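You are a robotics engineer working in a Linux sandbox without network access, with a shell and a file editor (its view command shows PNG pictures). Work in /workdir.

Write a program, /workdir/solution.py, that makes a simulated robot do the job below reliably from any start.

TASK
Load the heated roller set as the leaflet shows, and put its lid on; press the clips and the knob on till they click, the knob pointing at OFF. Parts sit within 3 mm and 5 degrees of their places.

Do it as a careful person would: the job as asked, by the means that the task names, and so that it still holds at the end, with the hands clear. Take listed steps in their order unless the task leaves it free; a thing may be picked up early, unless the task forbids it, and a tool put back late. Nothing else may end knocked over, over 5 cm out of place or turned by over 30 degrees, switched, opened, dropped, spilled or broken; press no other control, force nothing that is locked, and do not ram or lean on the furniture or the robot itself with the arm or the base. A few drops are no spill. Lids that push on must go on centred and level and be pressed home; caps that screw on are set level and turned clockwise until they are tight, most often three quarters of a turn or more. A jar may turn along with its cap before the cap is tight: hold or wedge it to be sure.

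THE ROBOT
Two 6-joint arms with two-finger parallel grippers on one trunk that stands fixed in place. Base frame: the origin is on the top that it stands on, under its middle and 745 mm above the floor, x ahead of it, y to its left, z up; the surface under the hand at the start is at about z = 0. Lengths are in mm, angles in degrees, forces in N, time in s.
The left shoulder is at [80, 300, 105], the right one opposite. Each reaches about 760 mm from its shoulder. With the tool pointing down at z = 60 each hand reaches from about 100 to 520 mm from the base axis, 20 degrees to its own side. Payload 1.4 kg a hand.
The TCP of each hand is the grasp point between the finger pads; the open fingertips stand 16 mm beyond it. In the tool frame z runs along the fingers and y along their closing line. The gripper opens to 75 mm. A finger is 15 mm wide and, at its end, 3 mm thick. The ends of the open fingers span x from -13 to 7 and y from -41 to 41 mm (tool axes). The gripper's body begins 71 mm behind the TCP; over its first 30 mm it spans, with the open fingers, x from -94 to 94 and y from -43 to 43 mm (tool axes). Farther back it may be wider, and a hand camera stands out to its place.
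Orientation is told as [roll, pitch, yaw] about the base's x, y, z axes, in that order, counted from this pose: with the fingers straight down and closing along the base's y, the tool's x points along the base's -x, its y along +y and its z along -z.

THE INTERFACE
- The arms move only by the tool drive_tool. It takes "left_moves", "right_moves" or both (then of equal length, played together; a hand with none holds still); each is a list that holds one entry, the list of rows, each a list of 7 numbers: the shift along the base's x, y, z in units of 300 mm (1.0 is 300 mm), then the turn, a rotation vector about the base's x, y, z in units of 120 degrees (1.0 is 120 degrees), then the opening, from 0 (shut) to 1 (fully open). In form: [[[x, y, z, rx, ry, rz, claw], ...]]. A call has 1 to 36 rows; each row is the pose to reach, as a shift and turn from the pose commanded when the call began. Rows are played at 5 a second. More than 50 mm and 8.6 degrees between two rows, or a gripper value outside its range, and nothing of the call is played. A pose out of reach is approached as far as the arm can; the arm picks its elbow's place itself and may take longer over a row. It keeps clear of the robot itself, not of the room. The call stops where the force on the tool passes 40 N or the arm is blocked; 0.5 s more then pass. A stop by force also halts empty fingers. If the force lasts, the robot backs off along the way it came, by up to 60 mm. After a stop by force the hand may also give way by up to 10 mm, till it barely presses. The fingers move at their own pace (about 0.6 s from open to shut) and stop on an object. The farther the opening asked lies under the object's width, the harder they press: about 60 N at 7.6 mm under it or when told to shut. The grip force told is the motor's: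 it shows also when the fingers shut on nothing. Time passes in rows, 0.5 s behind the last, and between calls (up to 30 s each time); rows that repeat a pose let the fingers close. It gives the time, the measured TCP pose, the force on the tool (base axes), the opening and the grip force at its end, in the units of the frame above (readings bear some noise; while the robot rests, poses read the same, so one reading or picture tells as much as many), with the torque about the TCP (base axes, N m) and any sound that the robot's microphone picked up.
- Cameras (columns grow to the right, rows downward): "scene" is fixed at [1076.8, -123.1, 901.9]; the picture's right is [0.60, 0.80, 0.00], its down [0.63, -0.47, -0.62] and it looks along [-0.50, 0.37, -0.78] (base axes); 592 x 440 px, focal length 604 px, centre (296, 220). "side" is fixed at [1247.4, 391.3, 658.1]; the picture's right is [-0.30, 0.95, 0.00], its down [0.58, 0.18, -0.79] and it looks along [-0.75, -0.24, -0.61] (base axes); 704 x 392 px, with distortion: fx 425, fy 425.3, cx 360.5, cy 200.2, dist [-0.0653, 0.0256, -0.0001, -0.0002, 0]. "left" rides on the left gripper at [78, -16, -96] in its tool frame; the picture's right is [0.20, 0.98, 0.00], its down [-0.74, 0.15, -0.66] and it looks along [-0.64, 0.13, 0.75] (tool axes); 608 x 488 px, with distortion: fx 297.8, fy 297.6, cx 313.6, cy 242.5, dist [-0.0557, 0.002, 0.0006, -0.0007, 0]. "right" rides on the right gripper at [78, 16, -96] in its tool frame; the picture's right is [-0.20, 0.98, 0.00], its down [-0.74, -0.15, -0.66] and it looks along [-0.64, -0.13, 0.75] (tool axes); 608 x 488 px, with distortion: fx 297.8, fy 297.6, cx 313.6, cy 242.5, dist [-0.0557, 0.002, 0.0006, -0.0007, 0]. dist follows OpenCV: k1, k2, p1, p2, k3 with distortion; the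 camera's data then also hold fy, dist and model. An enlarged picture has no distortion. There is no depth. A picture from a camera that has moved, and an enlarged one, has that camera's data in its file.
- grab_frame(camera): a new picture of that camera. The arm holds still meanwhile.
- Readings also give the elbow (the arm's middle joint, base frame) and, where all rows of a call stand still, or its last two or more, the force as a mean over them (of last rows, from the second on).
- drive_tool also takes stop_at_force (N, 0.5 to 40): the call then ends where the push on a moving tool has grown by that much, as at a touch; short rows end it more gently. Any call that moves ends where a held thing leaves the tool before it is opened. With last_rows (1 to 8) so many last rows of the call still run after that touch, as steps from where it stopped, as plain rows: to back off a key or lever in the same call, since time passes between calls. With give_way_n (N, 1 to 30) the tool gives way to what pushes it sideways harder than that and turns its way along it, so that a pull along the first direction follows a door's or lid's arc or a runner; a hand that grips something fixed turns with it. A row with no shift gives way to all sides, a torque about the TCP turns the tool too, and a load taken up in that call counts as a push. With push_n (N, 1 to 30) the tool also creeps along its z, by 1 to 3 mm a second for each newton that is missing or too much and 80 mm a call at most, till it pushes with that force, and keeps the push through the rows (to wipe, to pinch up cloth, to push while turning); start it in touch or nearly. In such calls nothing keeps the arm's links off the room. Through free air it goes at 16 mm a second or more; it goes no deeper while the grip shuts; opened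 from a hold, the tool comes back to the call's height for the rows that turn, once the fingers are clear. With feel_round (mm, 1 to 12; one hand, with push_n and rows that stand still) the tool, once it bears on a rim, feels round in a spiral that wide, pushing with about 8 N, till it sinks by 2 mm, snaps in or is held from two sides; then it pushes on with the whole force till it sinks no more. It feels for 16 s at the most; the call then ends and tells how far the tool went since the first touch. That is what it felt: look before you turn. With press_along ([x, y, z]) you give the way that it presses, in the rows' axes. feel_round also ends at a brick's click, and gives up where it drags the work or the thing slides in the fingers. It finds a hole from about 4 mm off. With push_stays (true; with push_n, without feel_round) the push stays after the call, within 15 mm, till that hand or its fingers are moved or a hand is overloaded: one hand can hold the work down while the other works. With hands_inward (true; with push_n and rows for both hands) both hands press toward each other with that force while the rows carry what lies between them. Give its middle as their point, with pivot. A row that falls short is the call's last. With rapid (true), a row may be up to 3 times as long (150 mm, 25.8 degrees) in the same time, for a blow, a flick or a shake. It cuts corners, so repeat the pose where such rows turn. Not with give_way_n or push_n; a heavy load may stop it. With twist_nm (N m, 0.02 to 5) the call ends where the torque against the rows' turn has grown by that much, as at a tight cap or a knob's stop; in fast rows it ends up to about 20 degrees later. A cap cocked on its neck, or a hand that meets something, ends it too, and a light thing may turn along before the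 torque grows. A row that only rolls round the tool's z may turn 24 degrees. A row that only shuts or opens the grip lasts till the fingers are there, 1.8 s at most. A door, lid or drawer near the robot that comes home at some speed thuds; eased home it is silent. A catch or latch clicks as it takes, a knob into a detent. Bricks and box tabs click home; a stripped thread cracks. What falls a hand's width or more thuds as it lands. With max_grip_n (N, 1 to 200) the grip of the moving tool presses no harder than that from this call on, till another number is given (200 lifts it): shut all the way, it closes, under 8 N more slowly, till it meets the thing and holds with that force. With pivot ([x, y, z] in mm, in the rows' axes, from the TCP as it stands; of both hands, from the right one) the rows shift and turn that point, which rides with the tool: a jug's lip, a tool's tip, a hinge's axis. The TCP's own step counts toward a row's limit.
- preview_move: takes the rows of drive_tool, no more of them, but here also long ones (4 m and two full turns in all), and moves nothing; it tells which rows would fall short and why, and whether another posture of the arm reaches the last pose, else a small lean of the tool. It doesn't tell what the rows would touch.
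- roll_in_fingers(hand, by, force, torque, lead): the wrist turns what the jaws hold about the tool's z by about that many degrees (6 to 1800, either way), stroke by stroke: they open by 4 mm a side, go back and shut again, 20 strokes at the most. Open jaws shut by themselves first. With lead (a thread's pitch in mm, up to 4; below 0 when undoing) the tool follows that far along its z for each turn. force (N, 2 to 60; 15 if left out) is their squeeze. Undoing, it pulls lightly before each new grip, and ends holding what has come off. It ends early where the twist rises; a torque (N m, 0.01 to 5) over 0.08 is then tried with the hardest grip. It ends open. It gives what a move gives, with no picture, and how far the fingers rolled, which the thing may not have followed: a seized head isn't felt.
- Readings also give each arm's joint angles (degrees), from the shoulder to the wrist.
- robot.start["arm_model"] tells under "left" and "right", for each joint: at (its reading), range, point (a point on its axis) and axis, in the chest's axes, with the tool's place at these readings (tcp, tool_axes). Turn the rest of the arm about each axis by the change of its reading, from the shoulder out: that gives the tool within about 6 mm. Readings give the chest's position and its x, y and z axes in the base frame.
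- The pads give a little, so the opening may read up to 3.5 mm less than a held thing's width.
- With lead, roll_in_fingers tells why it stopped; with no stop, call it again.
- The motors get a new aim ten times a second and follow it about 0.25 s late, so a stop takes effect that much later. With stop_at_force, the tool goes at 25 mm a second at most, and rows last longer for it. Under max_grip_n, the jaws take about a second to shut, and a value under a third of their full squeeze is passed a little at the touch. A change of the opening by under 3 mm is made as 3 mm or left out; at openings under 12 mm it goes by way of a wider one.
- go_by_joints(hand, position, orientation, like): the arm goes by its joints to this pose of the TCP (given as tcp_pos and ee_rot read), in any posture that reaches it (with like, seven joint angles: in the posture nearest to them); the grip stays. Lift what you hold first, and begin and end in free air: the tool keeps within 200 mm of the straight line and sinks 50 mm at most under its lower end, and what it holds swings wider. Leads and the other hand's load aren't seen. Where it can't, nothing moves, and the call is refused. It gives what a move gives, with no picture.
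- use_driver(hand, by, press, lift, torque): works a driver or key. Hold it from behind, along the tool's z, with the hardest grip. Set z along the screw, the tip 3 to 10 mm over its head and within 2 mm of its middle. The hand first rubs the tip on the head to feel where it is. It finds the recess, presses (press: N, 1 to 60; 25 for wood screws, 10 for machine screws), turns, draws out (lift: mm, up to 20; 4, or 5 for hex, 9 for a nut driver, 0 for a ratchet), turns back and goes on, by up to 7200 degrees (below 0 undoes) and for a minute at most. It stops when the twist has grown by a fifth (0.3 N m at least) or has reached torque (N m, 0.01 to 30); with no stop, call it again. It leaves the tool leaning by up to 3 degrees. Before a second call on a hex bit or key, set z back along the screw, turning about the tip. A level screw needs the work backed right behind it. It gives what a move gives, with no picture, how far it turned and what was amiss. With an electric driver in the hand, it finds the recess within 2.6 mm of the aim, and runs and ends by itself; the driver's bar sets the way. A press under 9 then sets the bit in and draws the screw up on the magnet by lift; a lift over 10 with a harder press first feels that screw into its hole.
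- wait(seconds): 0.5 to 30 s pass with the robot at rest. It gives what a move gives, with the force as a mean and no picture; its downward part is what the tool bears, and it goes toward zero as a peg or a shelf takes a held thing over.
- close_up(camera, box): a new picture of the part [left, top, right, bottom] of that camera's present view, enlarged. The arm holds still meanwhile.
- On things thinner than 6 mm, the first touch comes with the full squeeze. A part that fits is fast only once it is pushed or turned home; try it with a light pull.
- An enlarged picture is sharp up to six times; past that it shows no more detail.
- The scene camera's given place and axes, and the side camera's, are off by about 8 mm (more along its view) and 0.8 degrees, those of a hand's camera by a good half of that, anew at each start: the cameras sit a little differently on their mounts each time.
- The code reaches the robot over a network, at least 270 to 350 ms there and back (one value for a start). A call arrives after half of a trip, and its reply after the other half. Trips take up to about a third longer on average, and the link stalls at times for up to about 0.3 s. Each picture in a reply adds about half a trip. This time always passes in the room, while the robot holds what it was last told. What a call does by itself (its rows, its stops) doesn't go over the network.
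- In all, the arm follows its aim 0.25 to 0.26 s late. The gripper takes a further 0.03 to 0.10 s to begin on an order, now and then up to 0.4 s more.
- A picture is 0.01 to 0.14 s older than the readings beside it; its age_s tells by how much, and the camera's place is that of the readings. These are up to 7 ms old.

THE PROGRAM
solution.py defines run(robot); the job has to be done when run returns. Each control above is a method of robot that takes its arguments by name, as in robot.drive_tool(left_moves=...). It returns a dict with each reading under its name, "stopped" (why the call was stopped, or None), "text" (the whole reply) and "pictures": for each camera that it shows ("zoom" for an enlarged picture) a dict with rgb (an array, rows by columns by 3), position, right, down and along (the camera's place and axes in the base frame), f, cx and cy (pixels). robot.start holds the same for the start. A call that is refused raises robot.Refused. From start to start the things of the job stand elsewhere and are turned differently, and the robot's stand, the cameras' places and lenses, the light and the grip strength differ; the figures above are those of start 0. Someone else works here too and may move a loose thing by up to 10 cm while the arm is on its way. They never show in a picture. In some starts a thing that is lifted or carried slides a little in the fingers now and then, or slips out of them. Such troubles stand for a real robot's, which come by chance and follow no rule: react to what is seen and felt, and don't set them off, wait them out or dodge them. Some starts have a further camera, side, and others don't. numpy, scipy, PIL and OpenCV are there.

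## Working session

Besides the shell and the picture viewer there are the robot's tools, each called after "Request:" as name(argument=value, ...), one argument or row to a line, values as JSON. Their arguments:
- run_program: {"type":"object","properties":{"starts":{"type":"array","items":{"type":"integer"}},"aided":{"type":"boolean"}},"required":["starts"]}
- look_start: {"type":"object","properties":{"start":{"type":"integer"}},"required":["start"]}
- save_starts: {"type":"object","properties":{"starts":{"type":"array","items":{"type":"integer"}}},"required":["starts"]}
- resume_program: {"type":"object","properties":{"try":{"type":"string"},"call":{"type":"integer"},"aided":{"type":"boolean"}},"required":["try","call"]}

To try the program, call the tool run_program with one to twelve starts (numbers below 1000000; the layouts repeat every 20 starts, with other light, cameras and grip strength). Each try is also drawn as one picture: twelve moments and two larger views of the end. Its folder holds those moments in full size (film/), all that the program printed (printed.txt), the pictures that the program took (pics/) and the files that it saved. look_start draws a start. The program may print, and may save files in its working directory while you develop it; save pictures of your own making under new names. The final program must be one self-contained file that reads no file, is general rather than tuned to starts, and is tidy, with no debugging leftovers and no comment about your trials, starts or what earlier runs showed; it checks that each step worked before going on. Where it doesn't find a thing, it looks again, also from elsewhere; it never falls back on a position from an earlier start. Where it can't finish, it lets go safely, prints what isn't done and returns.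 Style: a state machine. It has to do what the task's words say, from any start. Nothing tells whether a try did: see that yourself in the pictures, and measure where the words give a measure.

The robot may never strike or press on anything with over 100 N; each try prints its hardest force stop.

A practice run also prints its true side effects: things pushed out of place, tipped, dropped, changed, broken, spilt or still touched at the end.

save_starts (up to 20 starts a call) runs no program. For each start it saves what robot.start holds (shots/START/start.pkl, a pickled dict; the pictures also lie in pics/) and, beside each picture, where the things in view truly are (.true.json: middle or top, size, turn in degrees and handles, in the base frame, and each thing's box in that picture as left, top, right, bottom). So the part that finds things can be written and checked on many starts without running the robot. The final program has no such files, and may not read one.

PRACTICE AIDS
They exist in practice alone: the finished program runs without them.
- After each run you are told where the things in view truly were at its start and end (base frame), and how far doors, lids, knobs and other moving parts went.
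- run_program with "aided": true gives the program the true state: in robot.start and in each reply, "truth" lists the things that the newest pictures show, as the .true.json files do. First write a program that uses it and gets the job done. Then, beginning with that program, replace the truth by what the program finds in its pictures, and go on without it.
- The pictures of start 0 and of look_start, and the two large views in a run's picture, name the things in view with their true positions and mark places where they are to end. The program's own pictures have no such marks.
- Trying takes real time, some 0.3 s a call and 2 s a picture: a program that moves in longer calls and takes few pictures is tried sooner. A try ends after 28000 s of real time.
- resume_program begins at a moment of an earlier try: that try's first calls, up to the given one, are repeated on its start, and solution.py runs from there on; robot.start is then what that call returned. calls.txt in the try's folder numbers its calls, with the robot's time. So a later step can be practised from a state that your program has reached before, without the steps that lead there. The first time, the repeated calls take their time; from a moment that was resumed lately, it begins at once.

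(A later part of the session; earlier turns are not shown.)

```bash
cd /workdir && cat src/p4_things.py sim.py exp/log.py
```

```text
MAT = 9.0


class Pose:
    """A place and axes, or a batch of them."""

    def __init__(self, place=0 * Z, axes=np.eye(3)):
        self.place, self.axes = np.array(place, float), np.array(axes, float)

    def local(self, points):
        return (points - self.place) @ self.axes

    def world(self, points):
        return self.place + (self.axes @ np.asarray(points, float)[..., None])[..., 0]

    def __matmul__(self, other):
        return Pose(self.world(other.place), self.axes @ other.axes)

    def __add__(self, shift):
        return Pose(self.place + shift, self.axes)

    def __getitem__(self, index):
        return Pose(self.place[index], self.axes[index])

    def inverse(self):
        return Pose(-self.place @ self.axes, self.axes.T)

    def move_to(self, pose):
        self.place, self.axes = pose.place.copy(), pose.axes.copy()


class Thing(Pose):
    """A rigid thing: its pose, its solids and the edges by which it is seen."""

    colour = None

    def __init__(self, solids):
        super().__init__()
        self.solids = np.array(solids)
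        self.carrier = self.hold = None

    def edges(self, eye):
        """The edges seen from an eye, all in the thing's own axes."""
        raise NotImplementedError

    def attach(self, carrier):
        """From now on the thing moves with the carrier, or with nothing."""
        self.carrier, self.hold = carrier, carrier and carrier.inverse() @ self

    def world_edges(self, view):
        edges = self.edges(self.local(view.place))
        edges[:, :9] = (edges[:, :9].reshape(-1, 3, 3) @ self.axes.T).reshape(-1, 9)
        edges[:, :3] += self.place
        return edges

    def seen_edges(self, view, things):
        edges = self.world_edges(view)
        return edges[self.in_sight(edges[:, :3], view, things)]

    def in_sight(self, points, view, things):
        seen = view.shows(points)
        for other in things:
            if other is not self and other.colour != TINT and seen.any():
                seen[seen] = ~shaded(other.local(points[seen]), other.local(view.place),
                                     other.solids, 0.8)
        return seen

    def distances(self, points):
        return distances(self.local(points), self.solids)

    @cached_property
    def bounds(self):
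        """The lowest and the highest corner of a box round the solids."""
        middles, halves = self.solids[:, :3], self.solids[:, 3:6]
        return np.array([(middles - halves).min(0), (middles + halves).max(0)])

    @cached_property
    def skin(self):
        """Points spread over the solids' surfaces."""
        points = []
        for solid in self.solids:
            counts = np.clip(solid[3:6] // 6 + 2, 3, 9).astype(int)
            grid = np.array(list(product(*(np.linspace(-1, 1, count) for count in counts))))
            grid = grid[abs(grid).max(1) == 1]
            if solid[6]:
                grid[:, :2] /= np.maximum(norm(grid[:, :2]), 1)[:, None]
            points.append(solid[:3] + grid * solid[3:6])
        return np.vstack(points)


class Heater(Thing):
    """Its origin is on the table under its middle; x runs from the rail to the far posts."""

    DECK, POST_TOP = 51.2, 96.0
    POSTS = np.array([[[-40 + 52 * i, 52 * (size - 1), 51.2] for i in range(4)]
                      for size in range(3)])
    POST_RADII, RING_RADII = (8, 6.5, 5), (19.9, 17, 13.9)
    SLOTS = np.array([[-118, y, 51.2] for y in (-72, -38, -4, 30)])
    SPINDLE, LID_SEAT = np.array([-118, 72, 52.5]), np.array([38, 0, 51.2])

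    def __init__(self):
        super().__init__(
            [box((-155, 155), (-95, 95), (MAT, 51)), cylinder(*self.SPINDLE[:2], 3, (51, 64)),
             box((-120.5, -115.5), (-89, 47), (51, 69))]
            + [box((-126, -110), (y - 3.5, y + 3.5), (51, 72)) for y in range(-89, 48, 34)]
            + [box((x - 1, x + 1), (-86, 86), (51, 57.5)) for x in (-73, 149)]
            + [box((-74, 150), (y - 1, y + 1), (51, 57.5)) for y in (-85.3, 85.3)]
            + [cylinder(x, y, self.POST_RADII[size], (51, self.POST_TOP - 1))
               for size in range(3) for x, y, _ in self.POSTS[size]])

    def edges(self, eye):
        edges = [rim(self.SPINDLE, 8, 16, DARK, eye, 1),
                 rim(self.SPINDLE - 1.3 * Z, 8, 16, DARK, eye, -1)]
        for size, row in enumerate(self.POSTS):
            radius = self.POST_RADII[size]
            for post in row:
                edges += [circle(post, self.RING_RADII[size], 24, size),
                          flanks(post + 8 * Z, radius, 33, 4, ANY, eye)]
        edges = np.vstack(edges)
        near = norm(eye - edges[:, :3]) < min(450, 5 * (eye[2] - self.DECK))
        return edges[near & ~shaded(edges[:, :3], eye, self.solids, -0.5)]


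class Part(Thing):
    """A loose thing that goes on the heater; its origin is the middle of its foot.

    SYMMETRY: the turn that leaves it alike. FLATS: the turn from one flat to the next, if any.
    TWIST: how far it may turn in the fingers.
    GRASP, LEANS, SPINS: where the TCP takes it, and from which ways.
    HOVER, ENTRY: the heights over its seat at which it is clear, and meets what guides it.
    STOPS: the heights between those two at which the way down is checked.
    DEPTHS: the heights over its seat between which it is taken down to be let go.
    ENGAGED: the height under which its seat keeps it upright.
    RELEASE: how far the fingers then open. LEVER: the mm that a degree of turn counts for.
    """

    colour, weight = DARK, 0.0
    SYMMETRY, FLATS, TWIST, LEVER, CLICKS = 360, None, 0.8, 0.35, False
    RANGE, CELL, TURN_STEP, STOPS = 420, 4, 30, ()
    RESTING = np.array([5, 5, 1, 0.4, 0.4, 10])

    @property
    def middle(self):
        return self.world(self.bounds.mean(0))

    def grasps(self):
        """Tool poses in the part's axes, by lean and spin, with their spins and drawbacks."""
        leans, spins = np.meshgrid(self.LEANS, self.SPINS, indexing="ij")
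        drawbacks = 0.35 * leans + 2 * abs(wrap(spins, self.FLATS or 1))
        return Pose(turn(2, spins) @ self.GRASP, hand_axes(spins, leans)), spins, drawbacks

    def squeeze(self, hand):
        """The hand has shut on the part, which centres it and turns its flats to the pads."""
        self.attach(hand)
        if self.FLATS:
            skew = wrap(bearing(self.hold.axes[1]) - 90, self.FLATS)
            self.hold.axes = self.hold.axes @ turn(2, skew)
        self.hold.place[1] -= self.hold.world(self.GRASP[2] * Z)[1]

    def stands_out(self, edges, view, things):
        """Which edges are in sight and not seen against a part of the same colour."""
        seen = self.in_sight(edges[:, :3], view, things)
        beyond = edges[:, :3] + 2 * (edges[:, :3] - view.place)
        for other in things:
            if other is not self and other.colour == self.colour:
                seen &= ~shaded(other.local(edges[:, :3]), other.local(beyond), other.solids, 1.5)
        return seen

    def fit(self, views, things, spread=None, frame=np.eye(3), reach=5.0):
        """Moves the part to where its edges show in some views, if they do.

        The spread tells how far it may be off along and about the frame's axes.
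        Gives the share of the edges in sight that fit, and how well it is in sight.
        """
        before, middle = self + 0, self.middle
        basis = np.kron(np.eye(2), frame) * (self.RESTING if spread is None else spread)
        state, fitting, in_sight = np.zeros(6), 0, 0
        for share in (1, 0.5, 0.25, 0):
            sightings, fitting, in_sight = [], 0, 0
            for view in views:
                edges = self.world_edges(view)
                seen = self.stands_out(edges, view, things)
                limit = max(share * reach * view.focal / max(norm(middle - view.place), 40), 2.5)
                sightings.append(Sighting(view, self, edges[seen], limit))
                in_sight += seen.sum() / np.clip(len(edges), 30, 60)
            sought = sum(sighting.sought for sighting in sightings)
            if sought < 12 or sum(len(sighting.points) for sighting in sightings) < 8:
                break
            for _ in range(3):
                miss, twists, weights = map(np.concatenate, zip(
                    *(sighting.misses(middle) for sighting in sightings)))
                rows = twists @ basis
                state = np.linalg.solve(np.eye(6) + rows.T * weights @ rows,
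                                        rows.T * weights @ (rows @ state - miss))
                shift, swing = np.split(basis @ state, 2)
                self.place = middle + shift + spin(swing) @ (before.place - middle)
                self.axes = spin(swing) @ before.axes
            fitting = (abs(miss) < 0.7 + 0.4 * norm(twists[:, :3])).sum() / sought
        if fitting < 0.55 or state @ state > 25:
            self.move_to(before)
            return min(fitting, 0.5), in_sight
        return fitting, in_sight

    def hunt(self, view, middle, half, cell, step):
        """Sets the part on its best-showing pose in a square of places; gives its score."""
        span = np.arange(-half, half + 0.01, cell)
        shifts = np.array(list(product(span, span, [0])))
        swings = wrap(np.arange(0, self.SYMMETRY, step), self.SYMMETRY)
        best = (-1, None)
        for heading in bearing(self.axes[:, 0]) + swings:
            self.move_to(Pose(middle, turn(2, heading)))
            scores = view.votes(self.world_edges(view), shifts, 0.8 * cell)
            if scores.max() > best[0]:
                best = (scores.max(), self + shifts[scores.argmax()])
        self.move_to(best[1])
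        return best[0]

    def refine(self, view, middle):
        """Hunts more finely, close to a place."""
        cell = 0.375 * self.CELL
        return self.hunt(view, middle, 3 * cell, cell, min(self.TURN_STEP, 30) / 2.5)


class Roller(Part):
    SYMMETRY, HEIGHT = 10, 62.0
    GRASP, LEANS, SPINS = np.array([0, 0, 52]), range(20, 73, 4), range(0, 360, 10)
    HOVER, ENTRY, ENGAGED, DEPTHS, RELEASE = 54, 45, 39, (16, 30), 10

    def __init__(self, size):
        self.colour, self.radius = size, 16.5 - 3 * size
        self.width = 2 * self.radius
        self.name = ("large", "medium", "small")[size] + " roller"
        super().__init__([cylinder(0, 0, self.radius, (0, self.HEIGHT))])

    def edges(self, eye):
        top = self.HEIGHT * Z
        edges = [rim(top, self.radius, 24, self.colour, eye, 1),
                 flanks(9 * Z, self.radius - 1.2, 42, 9, self.colour, eye)]
        if not isinstance(self.carrier, Heater):
            edges.append(rim(0 * Z, self.radius, 24, self.colour, eye, -1))
        if eye[2] - self.HEIGHT > 0.35 * norm(eye[:2]):
            edges.append(circle(top, 3.1, 8, BRIGHT))
        return np.vstack(edges)


class Clip(Part):
    """Its jaws face each other along x; the slot between them runs along y."""

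    name, width = "clip", 24.0
    SYMMETRY, FLATS, CLICKS = 180, 180, True
    GRASP, LEANS = np.array([-4, 0, 33]), range(16, 61, 4)
    SPINS = [end + skew for end in (0, 180) for skew in (-22, -11, 0, 11, 22)]
    HOVER, ENTRY, ENGAGED, DEPTHS, RELEASE = 30, 21, 14.3, (6, 12), 3
    PRESS = Pose([-3, 0, 40], hand_axes(0, 13))
    JAW = [(3.2, 17.5), (3.2, 4), (5, 0), (10.4, 0), (10.4, 9), (8.5, 17), (8.25, 36), (6, 36),
           (2, 22.4)]
    PROFILE = np.vstack([JAW, np.flip(JAW, 0) * [-1, 1]])
    SECTION = cv2.fillPoly(np.zeros((400, 400), np.uint8), [np.int32(4 * PROFILE + [200, 128])], 1)

    def __init__(self):
        super().__init__([box((-10, 10), (-12, 12), (0, 14)),
                          box((-8.4, 8.4), (-12, 12), (14, 36))])

    def edges(self, eye):
        """The edges beside which the eye sees past the clip."""
        edges = prism(self.PROFILE, 12, 2.2, DARK, eye)
        across = np.cross(edges[:, :3] - eye, edges[:, 3:6])
        across *= (np.sign((across * edges[:, 6:9]).sum(1)) / (norm(across) + 1e-9))[:, None]
        sights = edges[:, :3] + 1.5 * across - eye
        shares = 1 + np.arange(-40, 41, 1.5) / norm(sights)[:, None]
        x, y, z = np.moveaxis(eye + shares[..., None] * sights[:, None], -1, 0)
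        inside = self.SECTION[tuple(np.int32(np.clip([4 * z + 128, 4 * x + 200], 0, 399)))]
        return edges[~(inside * (abs(y) < 12)).any(1)]


class Knob(Part):
    """Its pointer lies along x."""

    name, width = "knob", 26.5
    HEIGHT, RADIUS, TWIST, CLICKS, TURN_STEP = 17.1, 13.6, 4, True, 360
    GRASP, LEANS, SPINS = np.array([-2, 0, 20]), (12, 16), range(0, 360, 10)
    HOVER, ENTRY, ENGAGED, DEPTHS, RELEASE = 21, 11.5, 8.5, (1, 1), 8
    PRESS = Pose([-2, 0, 20], hand_axes(0, 13))

    def __init__(self):
        super().__init__([cylinder(0, 0, self.RADIUS, (0, self.HEIGHT))])

    def edges(self, eye):
        top = self.HEIGHT * Z
        return np.vstack(
            [rim(top, self.RADIUS - 0.6, 28, DARK, eye, 1),
             rim(0 * Z, self.RADIUS - 0.35, 28, DARK, eye, -1),
             flanks(Z, self.RADIUS, self.HEIGHT - 2, 4, DARK, eye),
             segment(top + [1.3, -1, 0], top + [1.3, 1, 0], -X, 2, BRIGHT)]
            + [segment(top + [2, 1.3 * side, 0], top + [12, 1.3 * side, 0], side * Y, 8, BRIGHT)
               for side in (-1, 1)])


class Lid(Part):
    """A clear box, long along x, with a handle of a stem and a head on its top."""

    name, width, colour, weight = "lid", 26.5, TINT, 1.5
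    SYMMETRY, TWIST, LEVER, CELL, TURN_STEP = 180, 1.5, 1.6, 8, 6
    GRASP, LEANS, SPINS = np.array([0, 0, 94]), range(36, 61, 4), range(0, 360, 5)
    HOVER, STOPS, ENTRY, DEPTHS, RELEASE = 76, (48, 17), 7.5, (-2, -2), 16
    TOP, NECK, HEAD, RANGE, RESTING = 72.0, 92.0, 96.0, 560, np.array([6, 6, 2, 0.7, 0.7, 4])
    PARKING = np.array([246, 118, MAT])
    BODY_SHAPE = rounded((97.6, 71.1), [(0, 9.4), (65.8, 9.4), (68.9, 8.6), (71.2, 6.3), (72, 3.2)])
    HEAD_SHAPE = rounded((0, 0), [(87.5, 11), (90.5, 13.6), (94.5, 13.6), (96, 12)])

    def __init__(self):
        super().__init__([box((-107, 107), (-81, 81), (0, self.TOP)),
                          cylinder(0, 0, 11, (self.TOP, 90)), cylinder(0, 0, 14, (90, self.HEAD))])

    @cached_property
    def skin(self):
        """The box is open below."""
        points = super().skin
        return points[(abs(points) > [100, 75, 70]).any(1)]

    def edges(self, eye):
        head = outline(self.HEAD_SHAPE, 2.5, TINT, eye)
        pieces = [outline(self.BODY_SHAPE, 8, TINT, eye), head[head[:, 8] > -0.5],
                  flanks((self.TOP + 3) * Z, 10.4, 11, 6, TINT, eye)]
        hiding = self.solids[1:], self.solids[:1], self.solids[::2]
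        return np.vstack([edges[~shaded(edges[:, :3], eye, solids, 0.3)]
                          for edges, solids in zip(pieces, hiding)])
"""rough offline mock: python3 sim.py START [exp files]"""
from rp import *
COL=[(120,70,170),(235,100,140),(50,170,165)]
DRY=os.environ.get('DRY','/tmp/dry')
class Refused(Exception): pass
class Sim:
    Refused=Refused
    def __init__(s,n):
        s.start=pickle.load(open(f'/workdir/shots/{n}/start.pkl','rb')); s.rng=np.random.default_rng(n); s.t=0; s.pics=0; s.calls=0
        s.arm=Arm(s); s.kin=s.arm.kin; s.q=s.arm.q.copy(); s.aim=s.q.copy(); s.cmd=Pose(*s.kin.pose(s.q)); s.width=75.
        s.H=Heater(); s.C=Calibration(s.kin,s.start,s.H); sd=np.sqrt(np.diag(s.C.cov)); sd[24:30]=0; s.C.x=s.C.x+0.7*sd*s.rng.normal(size=36)
        T=[t for f in glob.glob(f'/workdir/shots/{n}/pics/*.true.json') for t in json.load(open(f))['things']]
        h=[t for t in T if 'heater' in t['name']][0]; s.C.x[33:]=[*h['centre'][:2],wrap(h['yaw']-180)]; s.H.move_to(Pose([*h['centre'][:2],0],turn(2,wrap(h['yaw']-180))))
        s.parts=[]; s.H.place[0]+=float(os.environ.get('DX',0)); s.C.x[33]=s.H.place[0]
        def add(p,x,y,a=0): p.move_to(s.H@Pose([x,y,MAT],turn(2,a))); s.parts.append(p)
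        for i in range(3):
            for j in range(4): add(Roller((i+j)%3),-205-66*i,-58+66*j)
        for i in range(4): add(Clip(),-60+60*i,145,(-5,6,-8,5)[i])
        add(Knob(),-125,145,-40)
        if 'Lid' in globals(): add(Lid(),275,40,90)
        s.hand=Hand(); s.held=None; s.fixed=False; s.push=0; s.sound=''; s.worst=99
    def true(s):
        s.load=s.kin.weight(s.q)-Arm.STIFFNESS*(s.aim-s.q); s.hand.move_to(s.C.tool(s.q,s.load))
        if s.held and s.fixed:
            d=(s.hand@s.held.hold).place-s.held.place; d[2]=0
            if isinstance(s.held,Roller):
                for t in [s.H]+[t for t in s.parts if t.place[2]>45]: t.place=t.place+d
                s.C.x[33:35]+=d[:2]
        elif s.held: s.held.move_to(s.hand@s.held.hold)
    def step(s,aim,lag=True):
        s.aim,aim=aim,aim-s.push-(Arm.LAG_ROWS*(aim-s.aim) if lag else 0); g=Arm.FRICTION_PER_LOAD*abs(s.kin.weight(s.q)); q=np.clip(s.q,aim-Arm.FRICTION[0]-g,aim+Arm.FRICTION[1]+g)
        s.q=q+(abs(q-s.q)>.03)*np.minimum(Arm.SCATTER*.5,abs(q-s.q))*s.rng.normal(size=6); s.true()
        sp=s.hand.spheres(s.width); P=s.hand.world(sp[:,:3])
        for t in [s.H]+s.parts:
            if t is not s.held:
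                d=(t.distances(P)-sp[:,3]).min()
                if d<-1 and d<s.worst-1: print('   SIM touch',getattr(t,'name','heater'),t.place,round(d,1),'call',s.calls); s.worst=d
    def rep(s):
        s.calls+=1; d={k:v for k,v in s.start.items() if k!='pictures'}; p,R=s.kin.pose(s.q); s.worst=99
        d.update({'left_tcp_pos':list(np.round(p,1)),'left_joint angles':list(np.round(np.insert(s.q,2,0),1)),'time':s.t,'text':'','heard':s.sound,'left_gripper_width':s.width,'stopped':None}); s.sound=''; return d
    def grip(s,w):
        if s.held and w>s.width+1:
            p=s.held; s.held=None; l=s.H.local(p.place); seats=np.vstack([Heater.POSTS.reshape(-1,3),Heater.SLOTS,Heater.SPINDLE,[38,0,51]]); k=norm((seats-l)[:,:2]).argmin()
            print('   SIM released',p.name,'off',l-seats[k],'tilt %.1f'%np.degrees(np.arccos(p.axes[2,2])),'yaw %.1f'%bearing(s.H.axes.T@p.axes[:,0]),'t %.0f'%s.t)
            if isinstance(p,Lid) and l[2]<70 and norm((seats[-1]-l)[:2])<20: p.move_to(s.H@Pose([*l[:2],51.2 if abs(seats[-1]-l)[:2].max()<3.2 else 57.5],s.H.axes.T@turn(2,bearing(p.axes[:,0]))))
            elif norm((seats[k]-l)[:2])<4 and not isinstance(p,Lid): p.move_to(s.H@Pose(seats[k]))
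            else: p.move_to(Pose(p.place*[1,1,0]+((113.2 if l[2]>104 else 96) if isinstance(p,Lid) and l[2]>80 else MAT)*Z,turn(2,bearing(p.axes[:,0]))))
        if not s.held and w<s.width:
            for p in s.parts:
                if p.distances(s.hand.world([[0,0,k] for k in (0,5,10,15)])).min()<0 and w<p.width:
                    s.held=p; s.fixed=p.place[2]>45 and not isinstance(p,Lid); p.attach(s.hand); y=p.hold.world([0,0,p.GRASP[2]])[1]; p.hold.place[1]-=y; print('   SIM grasp',p.name,s.H.local(p.place),'side %.1f'%y,'lean %.0f'%np.degrees(np.arccos(-s.hand.axes[2,2])),'heading %.0f'%bearing(s.hand.axes[:,2]))
        s.width=max(w,s.held.width-1.5 if s.held else 0)
    def drive_tool(s,left_moves,**k):
        r=np.array(left_moves[0]); assert 1<=len(r)<=36; pr=np.zeros(7); c0=s.cmd
        for w in r:
            assert norm(w[:3]-pr[:3])*300<=50 and norm(spin_of(spin(w[3:6]*120)@spin(pr[3:6]*120).T))<=8.6 and 0<=w[6]<=1; pr=w
            s.cmd=Pose(c0.place+w[:3]*300,spin(w[3:6]*120)@c0.axes); s.grip(w[6]*75); s.step(s.kin.solve(s.cmd.place,s.cmd.axes)[0])
        s.t+=len(r)*.2+.85; return s.rep()
    def go_by_joints(s,hand,position,orientation,**k):
        s.cmd=Pose(position,Rotation.from_euler('xyz',orientation,degrees=True).as_matrix()@turn(1,180)); s.step(s.kin.solve(s.cmd.place,s.cmd.axes)[0],False); s.t+=1.5; return s.rep()
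    def grab_frame(s,camera): return s.rep()
    def wait(s,seconds): s.t+=seconds; return s.rep()
    def close_up(s,camera,box):
        s.true(); s.pics+=1; s.t+=.5; K=2
        F,CX,CY=(262.7,313.9,242.3) if box[2]-box[0]>600 else (lambda z:(297.8*z,(313.6-box[0])*z,(242.5-box[1])*z))(608/(box[2]-box[0]))
        v=View(dict(rgb=np.zeros((486*K,608*K,3)),f=F*K,cx=CX*K,cy=CY*K),s.q,s.load,s.width); s.C.place_view(v); im=np.full((486*K,608*K,3),(130,133,140),np.uint8)
        def hull(P,c):
            P=np.array(P,float).reshape(-1,3); z=(P-v.place)@v.axes[:,2]
            if z.max()<12: return
            if z.min()<10:
                a,b=P[z>=10],P[z<10]; za,zb=z[z>=10],z[z<10]; P=np.vstack([a,(a[:,None]+(b-a[:,None])*((za[:,None]-10)/(za[:,None]-zb))[...,None]).reshape(-1,3)])
            cv2.fillConvexPoly(im,cv2.convexHull(np.int32(np.round(v.pixels(P)*4))),tuple(int(x) for x in c),shift=2)
        def cyl(t,c,r,z0,z1,col): hull(t.world(np.vstack([circle(np.array([c[0],c[1],z]),r,40,0)[:,:3] for z in (z0,z1)])),col)
        def bx(t,x,y,z,col): hull(t.world(np.array(list(product(x,y,z)))),col)
        bx(s.H,(-155,155),(-95,95),(9,51),(225,220,205)); bx(s.H,(-70,146),(-83,83),(51,51),(160,162,170)); cyl(s.H,Heater.SPINDLE,8.3,51.4,51.4,(90,90,95)); items=[]
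        for size in range(3):
            for p in Heater.POSTS[size]:
                cyl(s.H,p,Heater.RING_RADII[size],51.2,51.2,COL[size])
                if not any(norm(t.place-s.H.world(p))<1 for t in s.parts): items.append((s.H.world(p),lambda p=p,size=size:cyl(s.H,p,Heater.POST_RADII[size],51,95,(190,185,180))))
        def draw(t):
            if isinstance(t,Roller):
                c=np.array(COL[t.colour]); cyl(t,(0,0),t.radius,0,4,c*.7); cyl(t,(0,0),t.radius-1.2,4,58,c*.7); cyl(t,(0,0),t.radius,58,62,c*.7)
                if t.local(v.place)[2]>62: cyl(t,(0,0),t.radius,62,62,c); cyl(t,(0,0),3,62,62,(250,250,250))
            elif isinstance(t,Clip):
                for k in (-1,1):
                    for pc in ([(5,0),(10.4,0),(10.4,9),(8.5,17),(3.2,17),(3.2,4)],[(8.5,17),(8.25,36),(6,36),(2,22.4),(2,17.5)],[(-2,17.5),(2,17.5),(2,22.4),(-2,22.4)]): hull(t.world([[x*k,y,z] for x,z in pc for y in (-12,12)]),(30,30,32))
            elif isinstance(t,Knob): cyl(t,(0,0),13.2,0,16.8,(60,60,62)); bx(t,(1.3,13),(-1.3,1.3),(16.8,16.8),(230,230,230))
            else:
                old=im.copy(); hull(t.world(t.BODY_SHAPE),(150,110,190)); im[:]=cv2.addWeighted(old,.6,im,.4,0); cyl(t,(0,0),10.4,72,90,(90,50,130)); hull(t.world(t.HEAD_SHAPE),(110,65,160))
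        items+=[(t.place,lambda t=t:draw(t)) for t in s.parts]
        for _,f in sorted(items,key=lambda i:-norm((i[0]-v.place)[:2])): f()
        for o in s.hand.outlines(s.width): hull(o,(45,43,42))
        im=cv2.resize(im,(608,486),interpolation=cv2.INTER_AREA); im=np.clip(im+s.rng.normal(0,2,im.shape),0,255).astype(np.uint8); cv2.imwrite(DRY+'/%03d.png'%s.pics,im[:,:,::-1])
        p,R=s.kin.pose(s.q); A=R@s.C.mount_axes; s.calls+=1
        return dict(stopped=None,text='',pictures=dict(zoom=dict(rgb=im,f=F,cx=CX,cy=CY,position=list(p+R@s.C.mount_place),right=A[:,0],down=A[:,1],along=A[:,2])))
_follow=Arm.follow
def follow(self,path,push=0*Z,learn=False):
    s=getattr(self.robot,'r',self.robot)
    if push[2]<-20: s.sound='snap'
    keep=self.payload; self.payload=0; r=_follow(self,path,0*Z,learn); self.payload=keep; return r
Arm.follow=follow
if __name__=='__main__':
    os.makedirs(DRY,exist_ok=True); sim=Sim(int(sys.argv[1]))
    for f in sys.argv[2:]: exec(compile(open(f).read(),f,'exec'))
    _look2=Pilot.look
    def look2(self):
        v=_look2(self); a=[t for t in self.things if isinstance(t,Lid)]
        if a and os.environ.get('SKIP'): print('      lid error before look (heater frame)',self.heater.local(a[0].place)-sim.H.local(sim.parts[-1].place))
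        return v
    Pilot.look=look2
    if os.environ.get('SKIP'):
        n=int(os.environ['SKIP']); _init=Loader.calibrate
        def init(self):
            _init(self); done=self.jobs[:n]; del self.jobs[:n]
            for j in done:
                p=j.make(); p.move_to(self.heater@j.seat); p.attach(self.heater); self.things.append(p)
                t=[t for t in sim.parts if t.name==j.name and t.place[2]<20][0]; t.move_to(sim.H@j.seat)
            return self.search
        Loader.calibrate=init
    os.chdir(DRY); t0=time.process_time(); run(sim); print('sim time %.0f pics %d calls %d cpu %.0f'%(sim.t,sim.pics,sim.calls,time.process_time()-t0))


import pickle, time, traceback, io, os, glob
np.set_printoptions(precision=1, suppress=True, linewidth=200, legacy='1.25')
RESUME = None
import builtins
def print(*a, flush=True):
    with open('trace.txt', 'a') as f: builtins.print(*a, file=f)
    if 'Sim' in globals(): builtins.print(*a, flush=True)
class Logged:
    def __init__(s, robot, first=0):
        s.r = robot; s.start = robot.start; s.Refused = robot.Refused; s.time = 0; s.states = {}
        s.log = [dict(call='none')] * first + [dict({k: v for k, v in robot.start.items() if k != 'pictures'}, call='start')]
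    def __getattr__(s, name):
        def call(**k):
            r = getattr(s.r, name)(**k)
            d = {a: b for a, b in r.items() if a != 'pictures'}; d['call'] = name; d['args'] = k
            s.log.append(d); s.time = r.get('time', s.time)
            if r.get('stopped'): print('STOPPED', len(s.log) - 1, r['stopped'])
            if r.get('heard'): print('SOUND', len(s.log) - 1, r['heard'])
            return r
        return call
    def save(s): pickle.dump(s.log, open('log.pkl', 'wb')); pickle.dump(s.states, open('states.pkl', 'wb'))
class Pick(pickle.Pickler):
    def persistent_id(s, o):
        if isinstance(o, Logged): return 'robot'
        if isinstance(o, type) and globals().get(o.__name__) is o and o.__module__ == Loader.__module__: return o.__name__
def freeze(o):
    b = io.BytesIO(); Pick(b).dump(o); return b.getvalue()
def thaw(b, robot):
    u = pickle.Unpickler(io.BytesIO(b)); u.persistent_load = lambda k: robot if k == 'robot' else globals()[k]; return u.load()
QUIET = ('grasp', 'release', 'insert', 'approach')
def traced(robot, cls):
    import inspect
    for name in [n for n, f in vars(cls).items() if n in STATES]:
        def wrapped(self, f=getattr(cls, name), name=name):
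            k = len(robot.log) - 1; robot.states[k, name] = freeze(self)
            print('[%d %.0fs] %s' % (k, robot.time, name), flush=True); return f(self)
        wrapped.__name__ = name; setattr(cls, name, wrapped)
STATES = 'find_heater calibrate search choose stretch hook approach grasp set_down carry align insert release verify recover press check_lid withdraw put_down'.split()
TROUBLES = []
_int = Interrupted.__init__
def init_(self, why): TROUBLES.append(why[:44]); _int(self, why)
Interrupted.__init__ = init_
_attempt = Loader.attempt
def attempt(self, state):
    def inner():
        try: return state()
        except Interrupted: raise
        except Exception as e: TROUBLES.append('EXC ' + repr(e)[:60]); print(traceback.format_exc()); raise
    inner.__name__ = state.__name__
    return _attempt(self, inner)
Loader.attempt = attempt
_fit = Part.fit
def fit(self, view, *a, **k):
    b = self.place.copy(); r = _fit(self, view, *a, **k)
    if self.carrier or (r[0] < .6 and r[1] > .35 and self in a[0]): print('    fit', self.name, self.place, '%.2f %.2f' % r, 'moved', self.place - b)
    return r
Part.fit = fit
_look = Pilot.look
def look(self):
    v = _look(self); print('  look #%d' % (len(self.robot.log) - 1), 'due' * int(v.heater_due), 'seen' * int(v.heater_seen), *map(float, v.report), 'at', self.hand.place, 'lean %.0f' % np.degrees(np.arccos(-self.hand.axes[2, 2])), 'heading %.0f' % bearing(self.hand.axes[:, 2]))
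    self.robot.log[-1].update(q=v.q, load=v.load, width=v.width, x=self.calibration.x.copy(), cov=self.calibration.cov.astype(np.float32), things=[(type(t).__name__, getattr(t, 'colour', 0), t.place.copy(), t.axes.copy(), type(t.carrier).__name__) for t in self.things])
    return v
Pilot.look = look
def truth(robot, word, low=-99):
    for d in robot.log[::-1]:
        if 'truth' in d: return [(t['centre'], t['yaw'], t['tilt']) for t in d['truth'] if word in t['name'] and t['centre'][2] > low]
def script(loader, state): loader.run(getattr(loader, state))
def run(robot):
    try:
        if RESUME:
            name, call, state = RESUME; first = pickle.load(open('/workdir/shots/%s/start.pkl' % 15, 'rb'))
            robot = Logged(robot, call); robot.start = dict(first, **{k: v for k, v in robot.start.items() if k != 'pictures'})
            loader = thaw(pickle.load(open('/workdir/runs/%s/states.pkl' % name, 'rb'))[call, state], robot); traced(robot, Loader)
            script(loader, state)
        else:
            robot = Logged(robot); traced(robot, Loader); loader = Loader(robot); loader.run(loader.find_heater); TROUBLES.append('left %d' % len(loader.jobs))
    except Exception: print(traceback.format_exc()); builtins.print(traceback.format_exc()[-300:])
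    finally: robot.save(); builtins.print('t', robot.time, 'troubles', TROUBLES)
```

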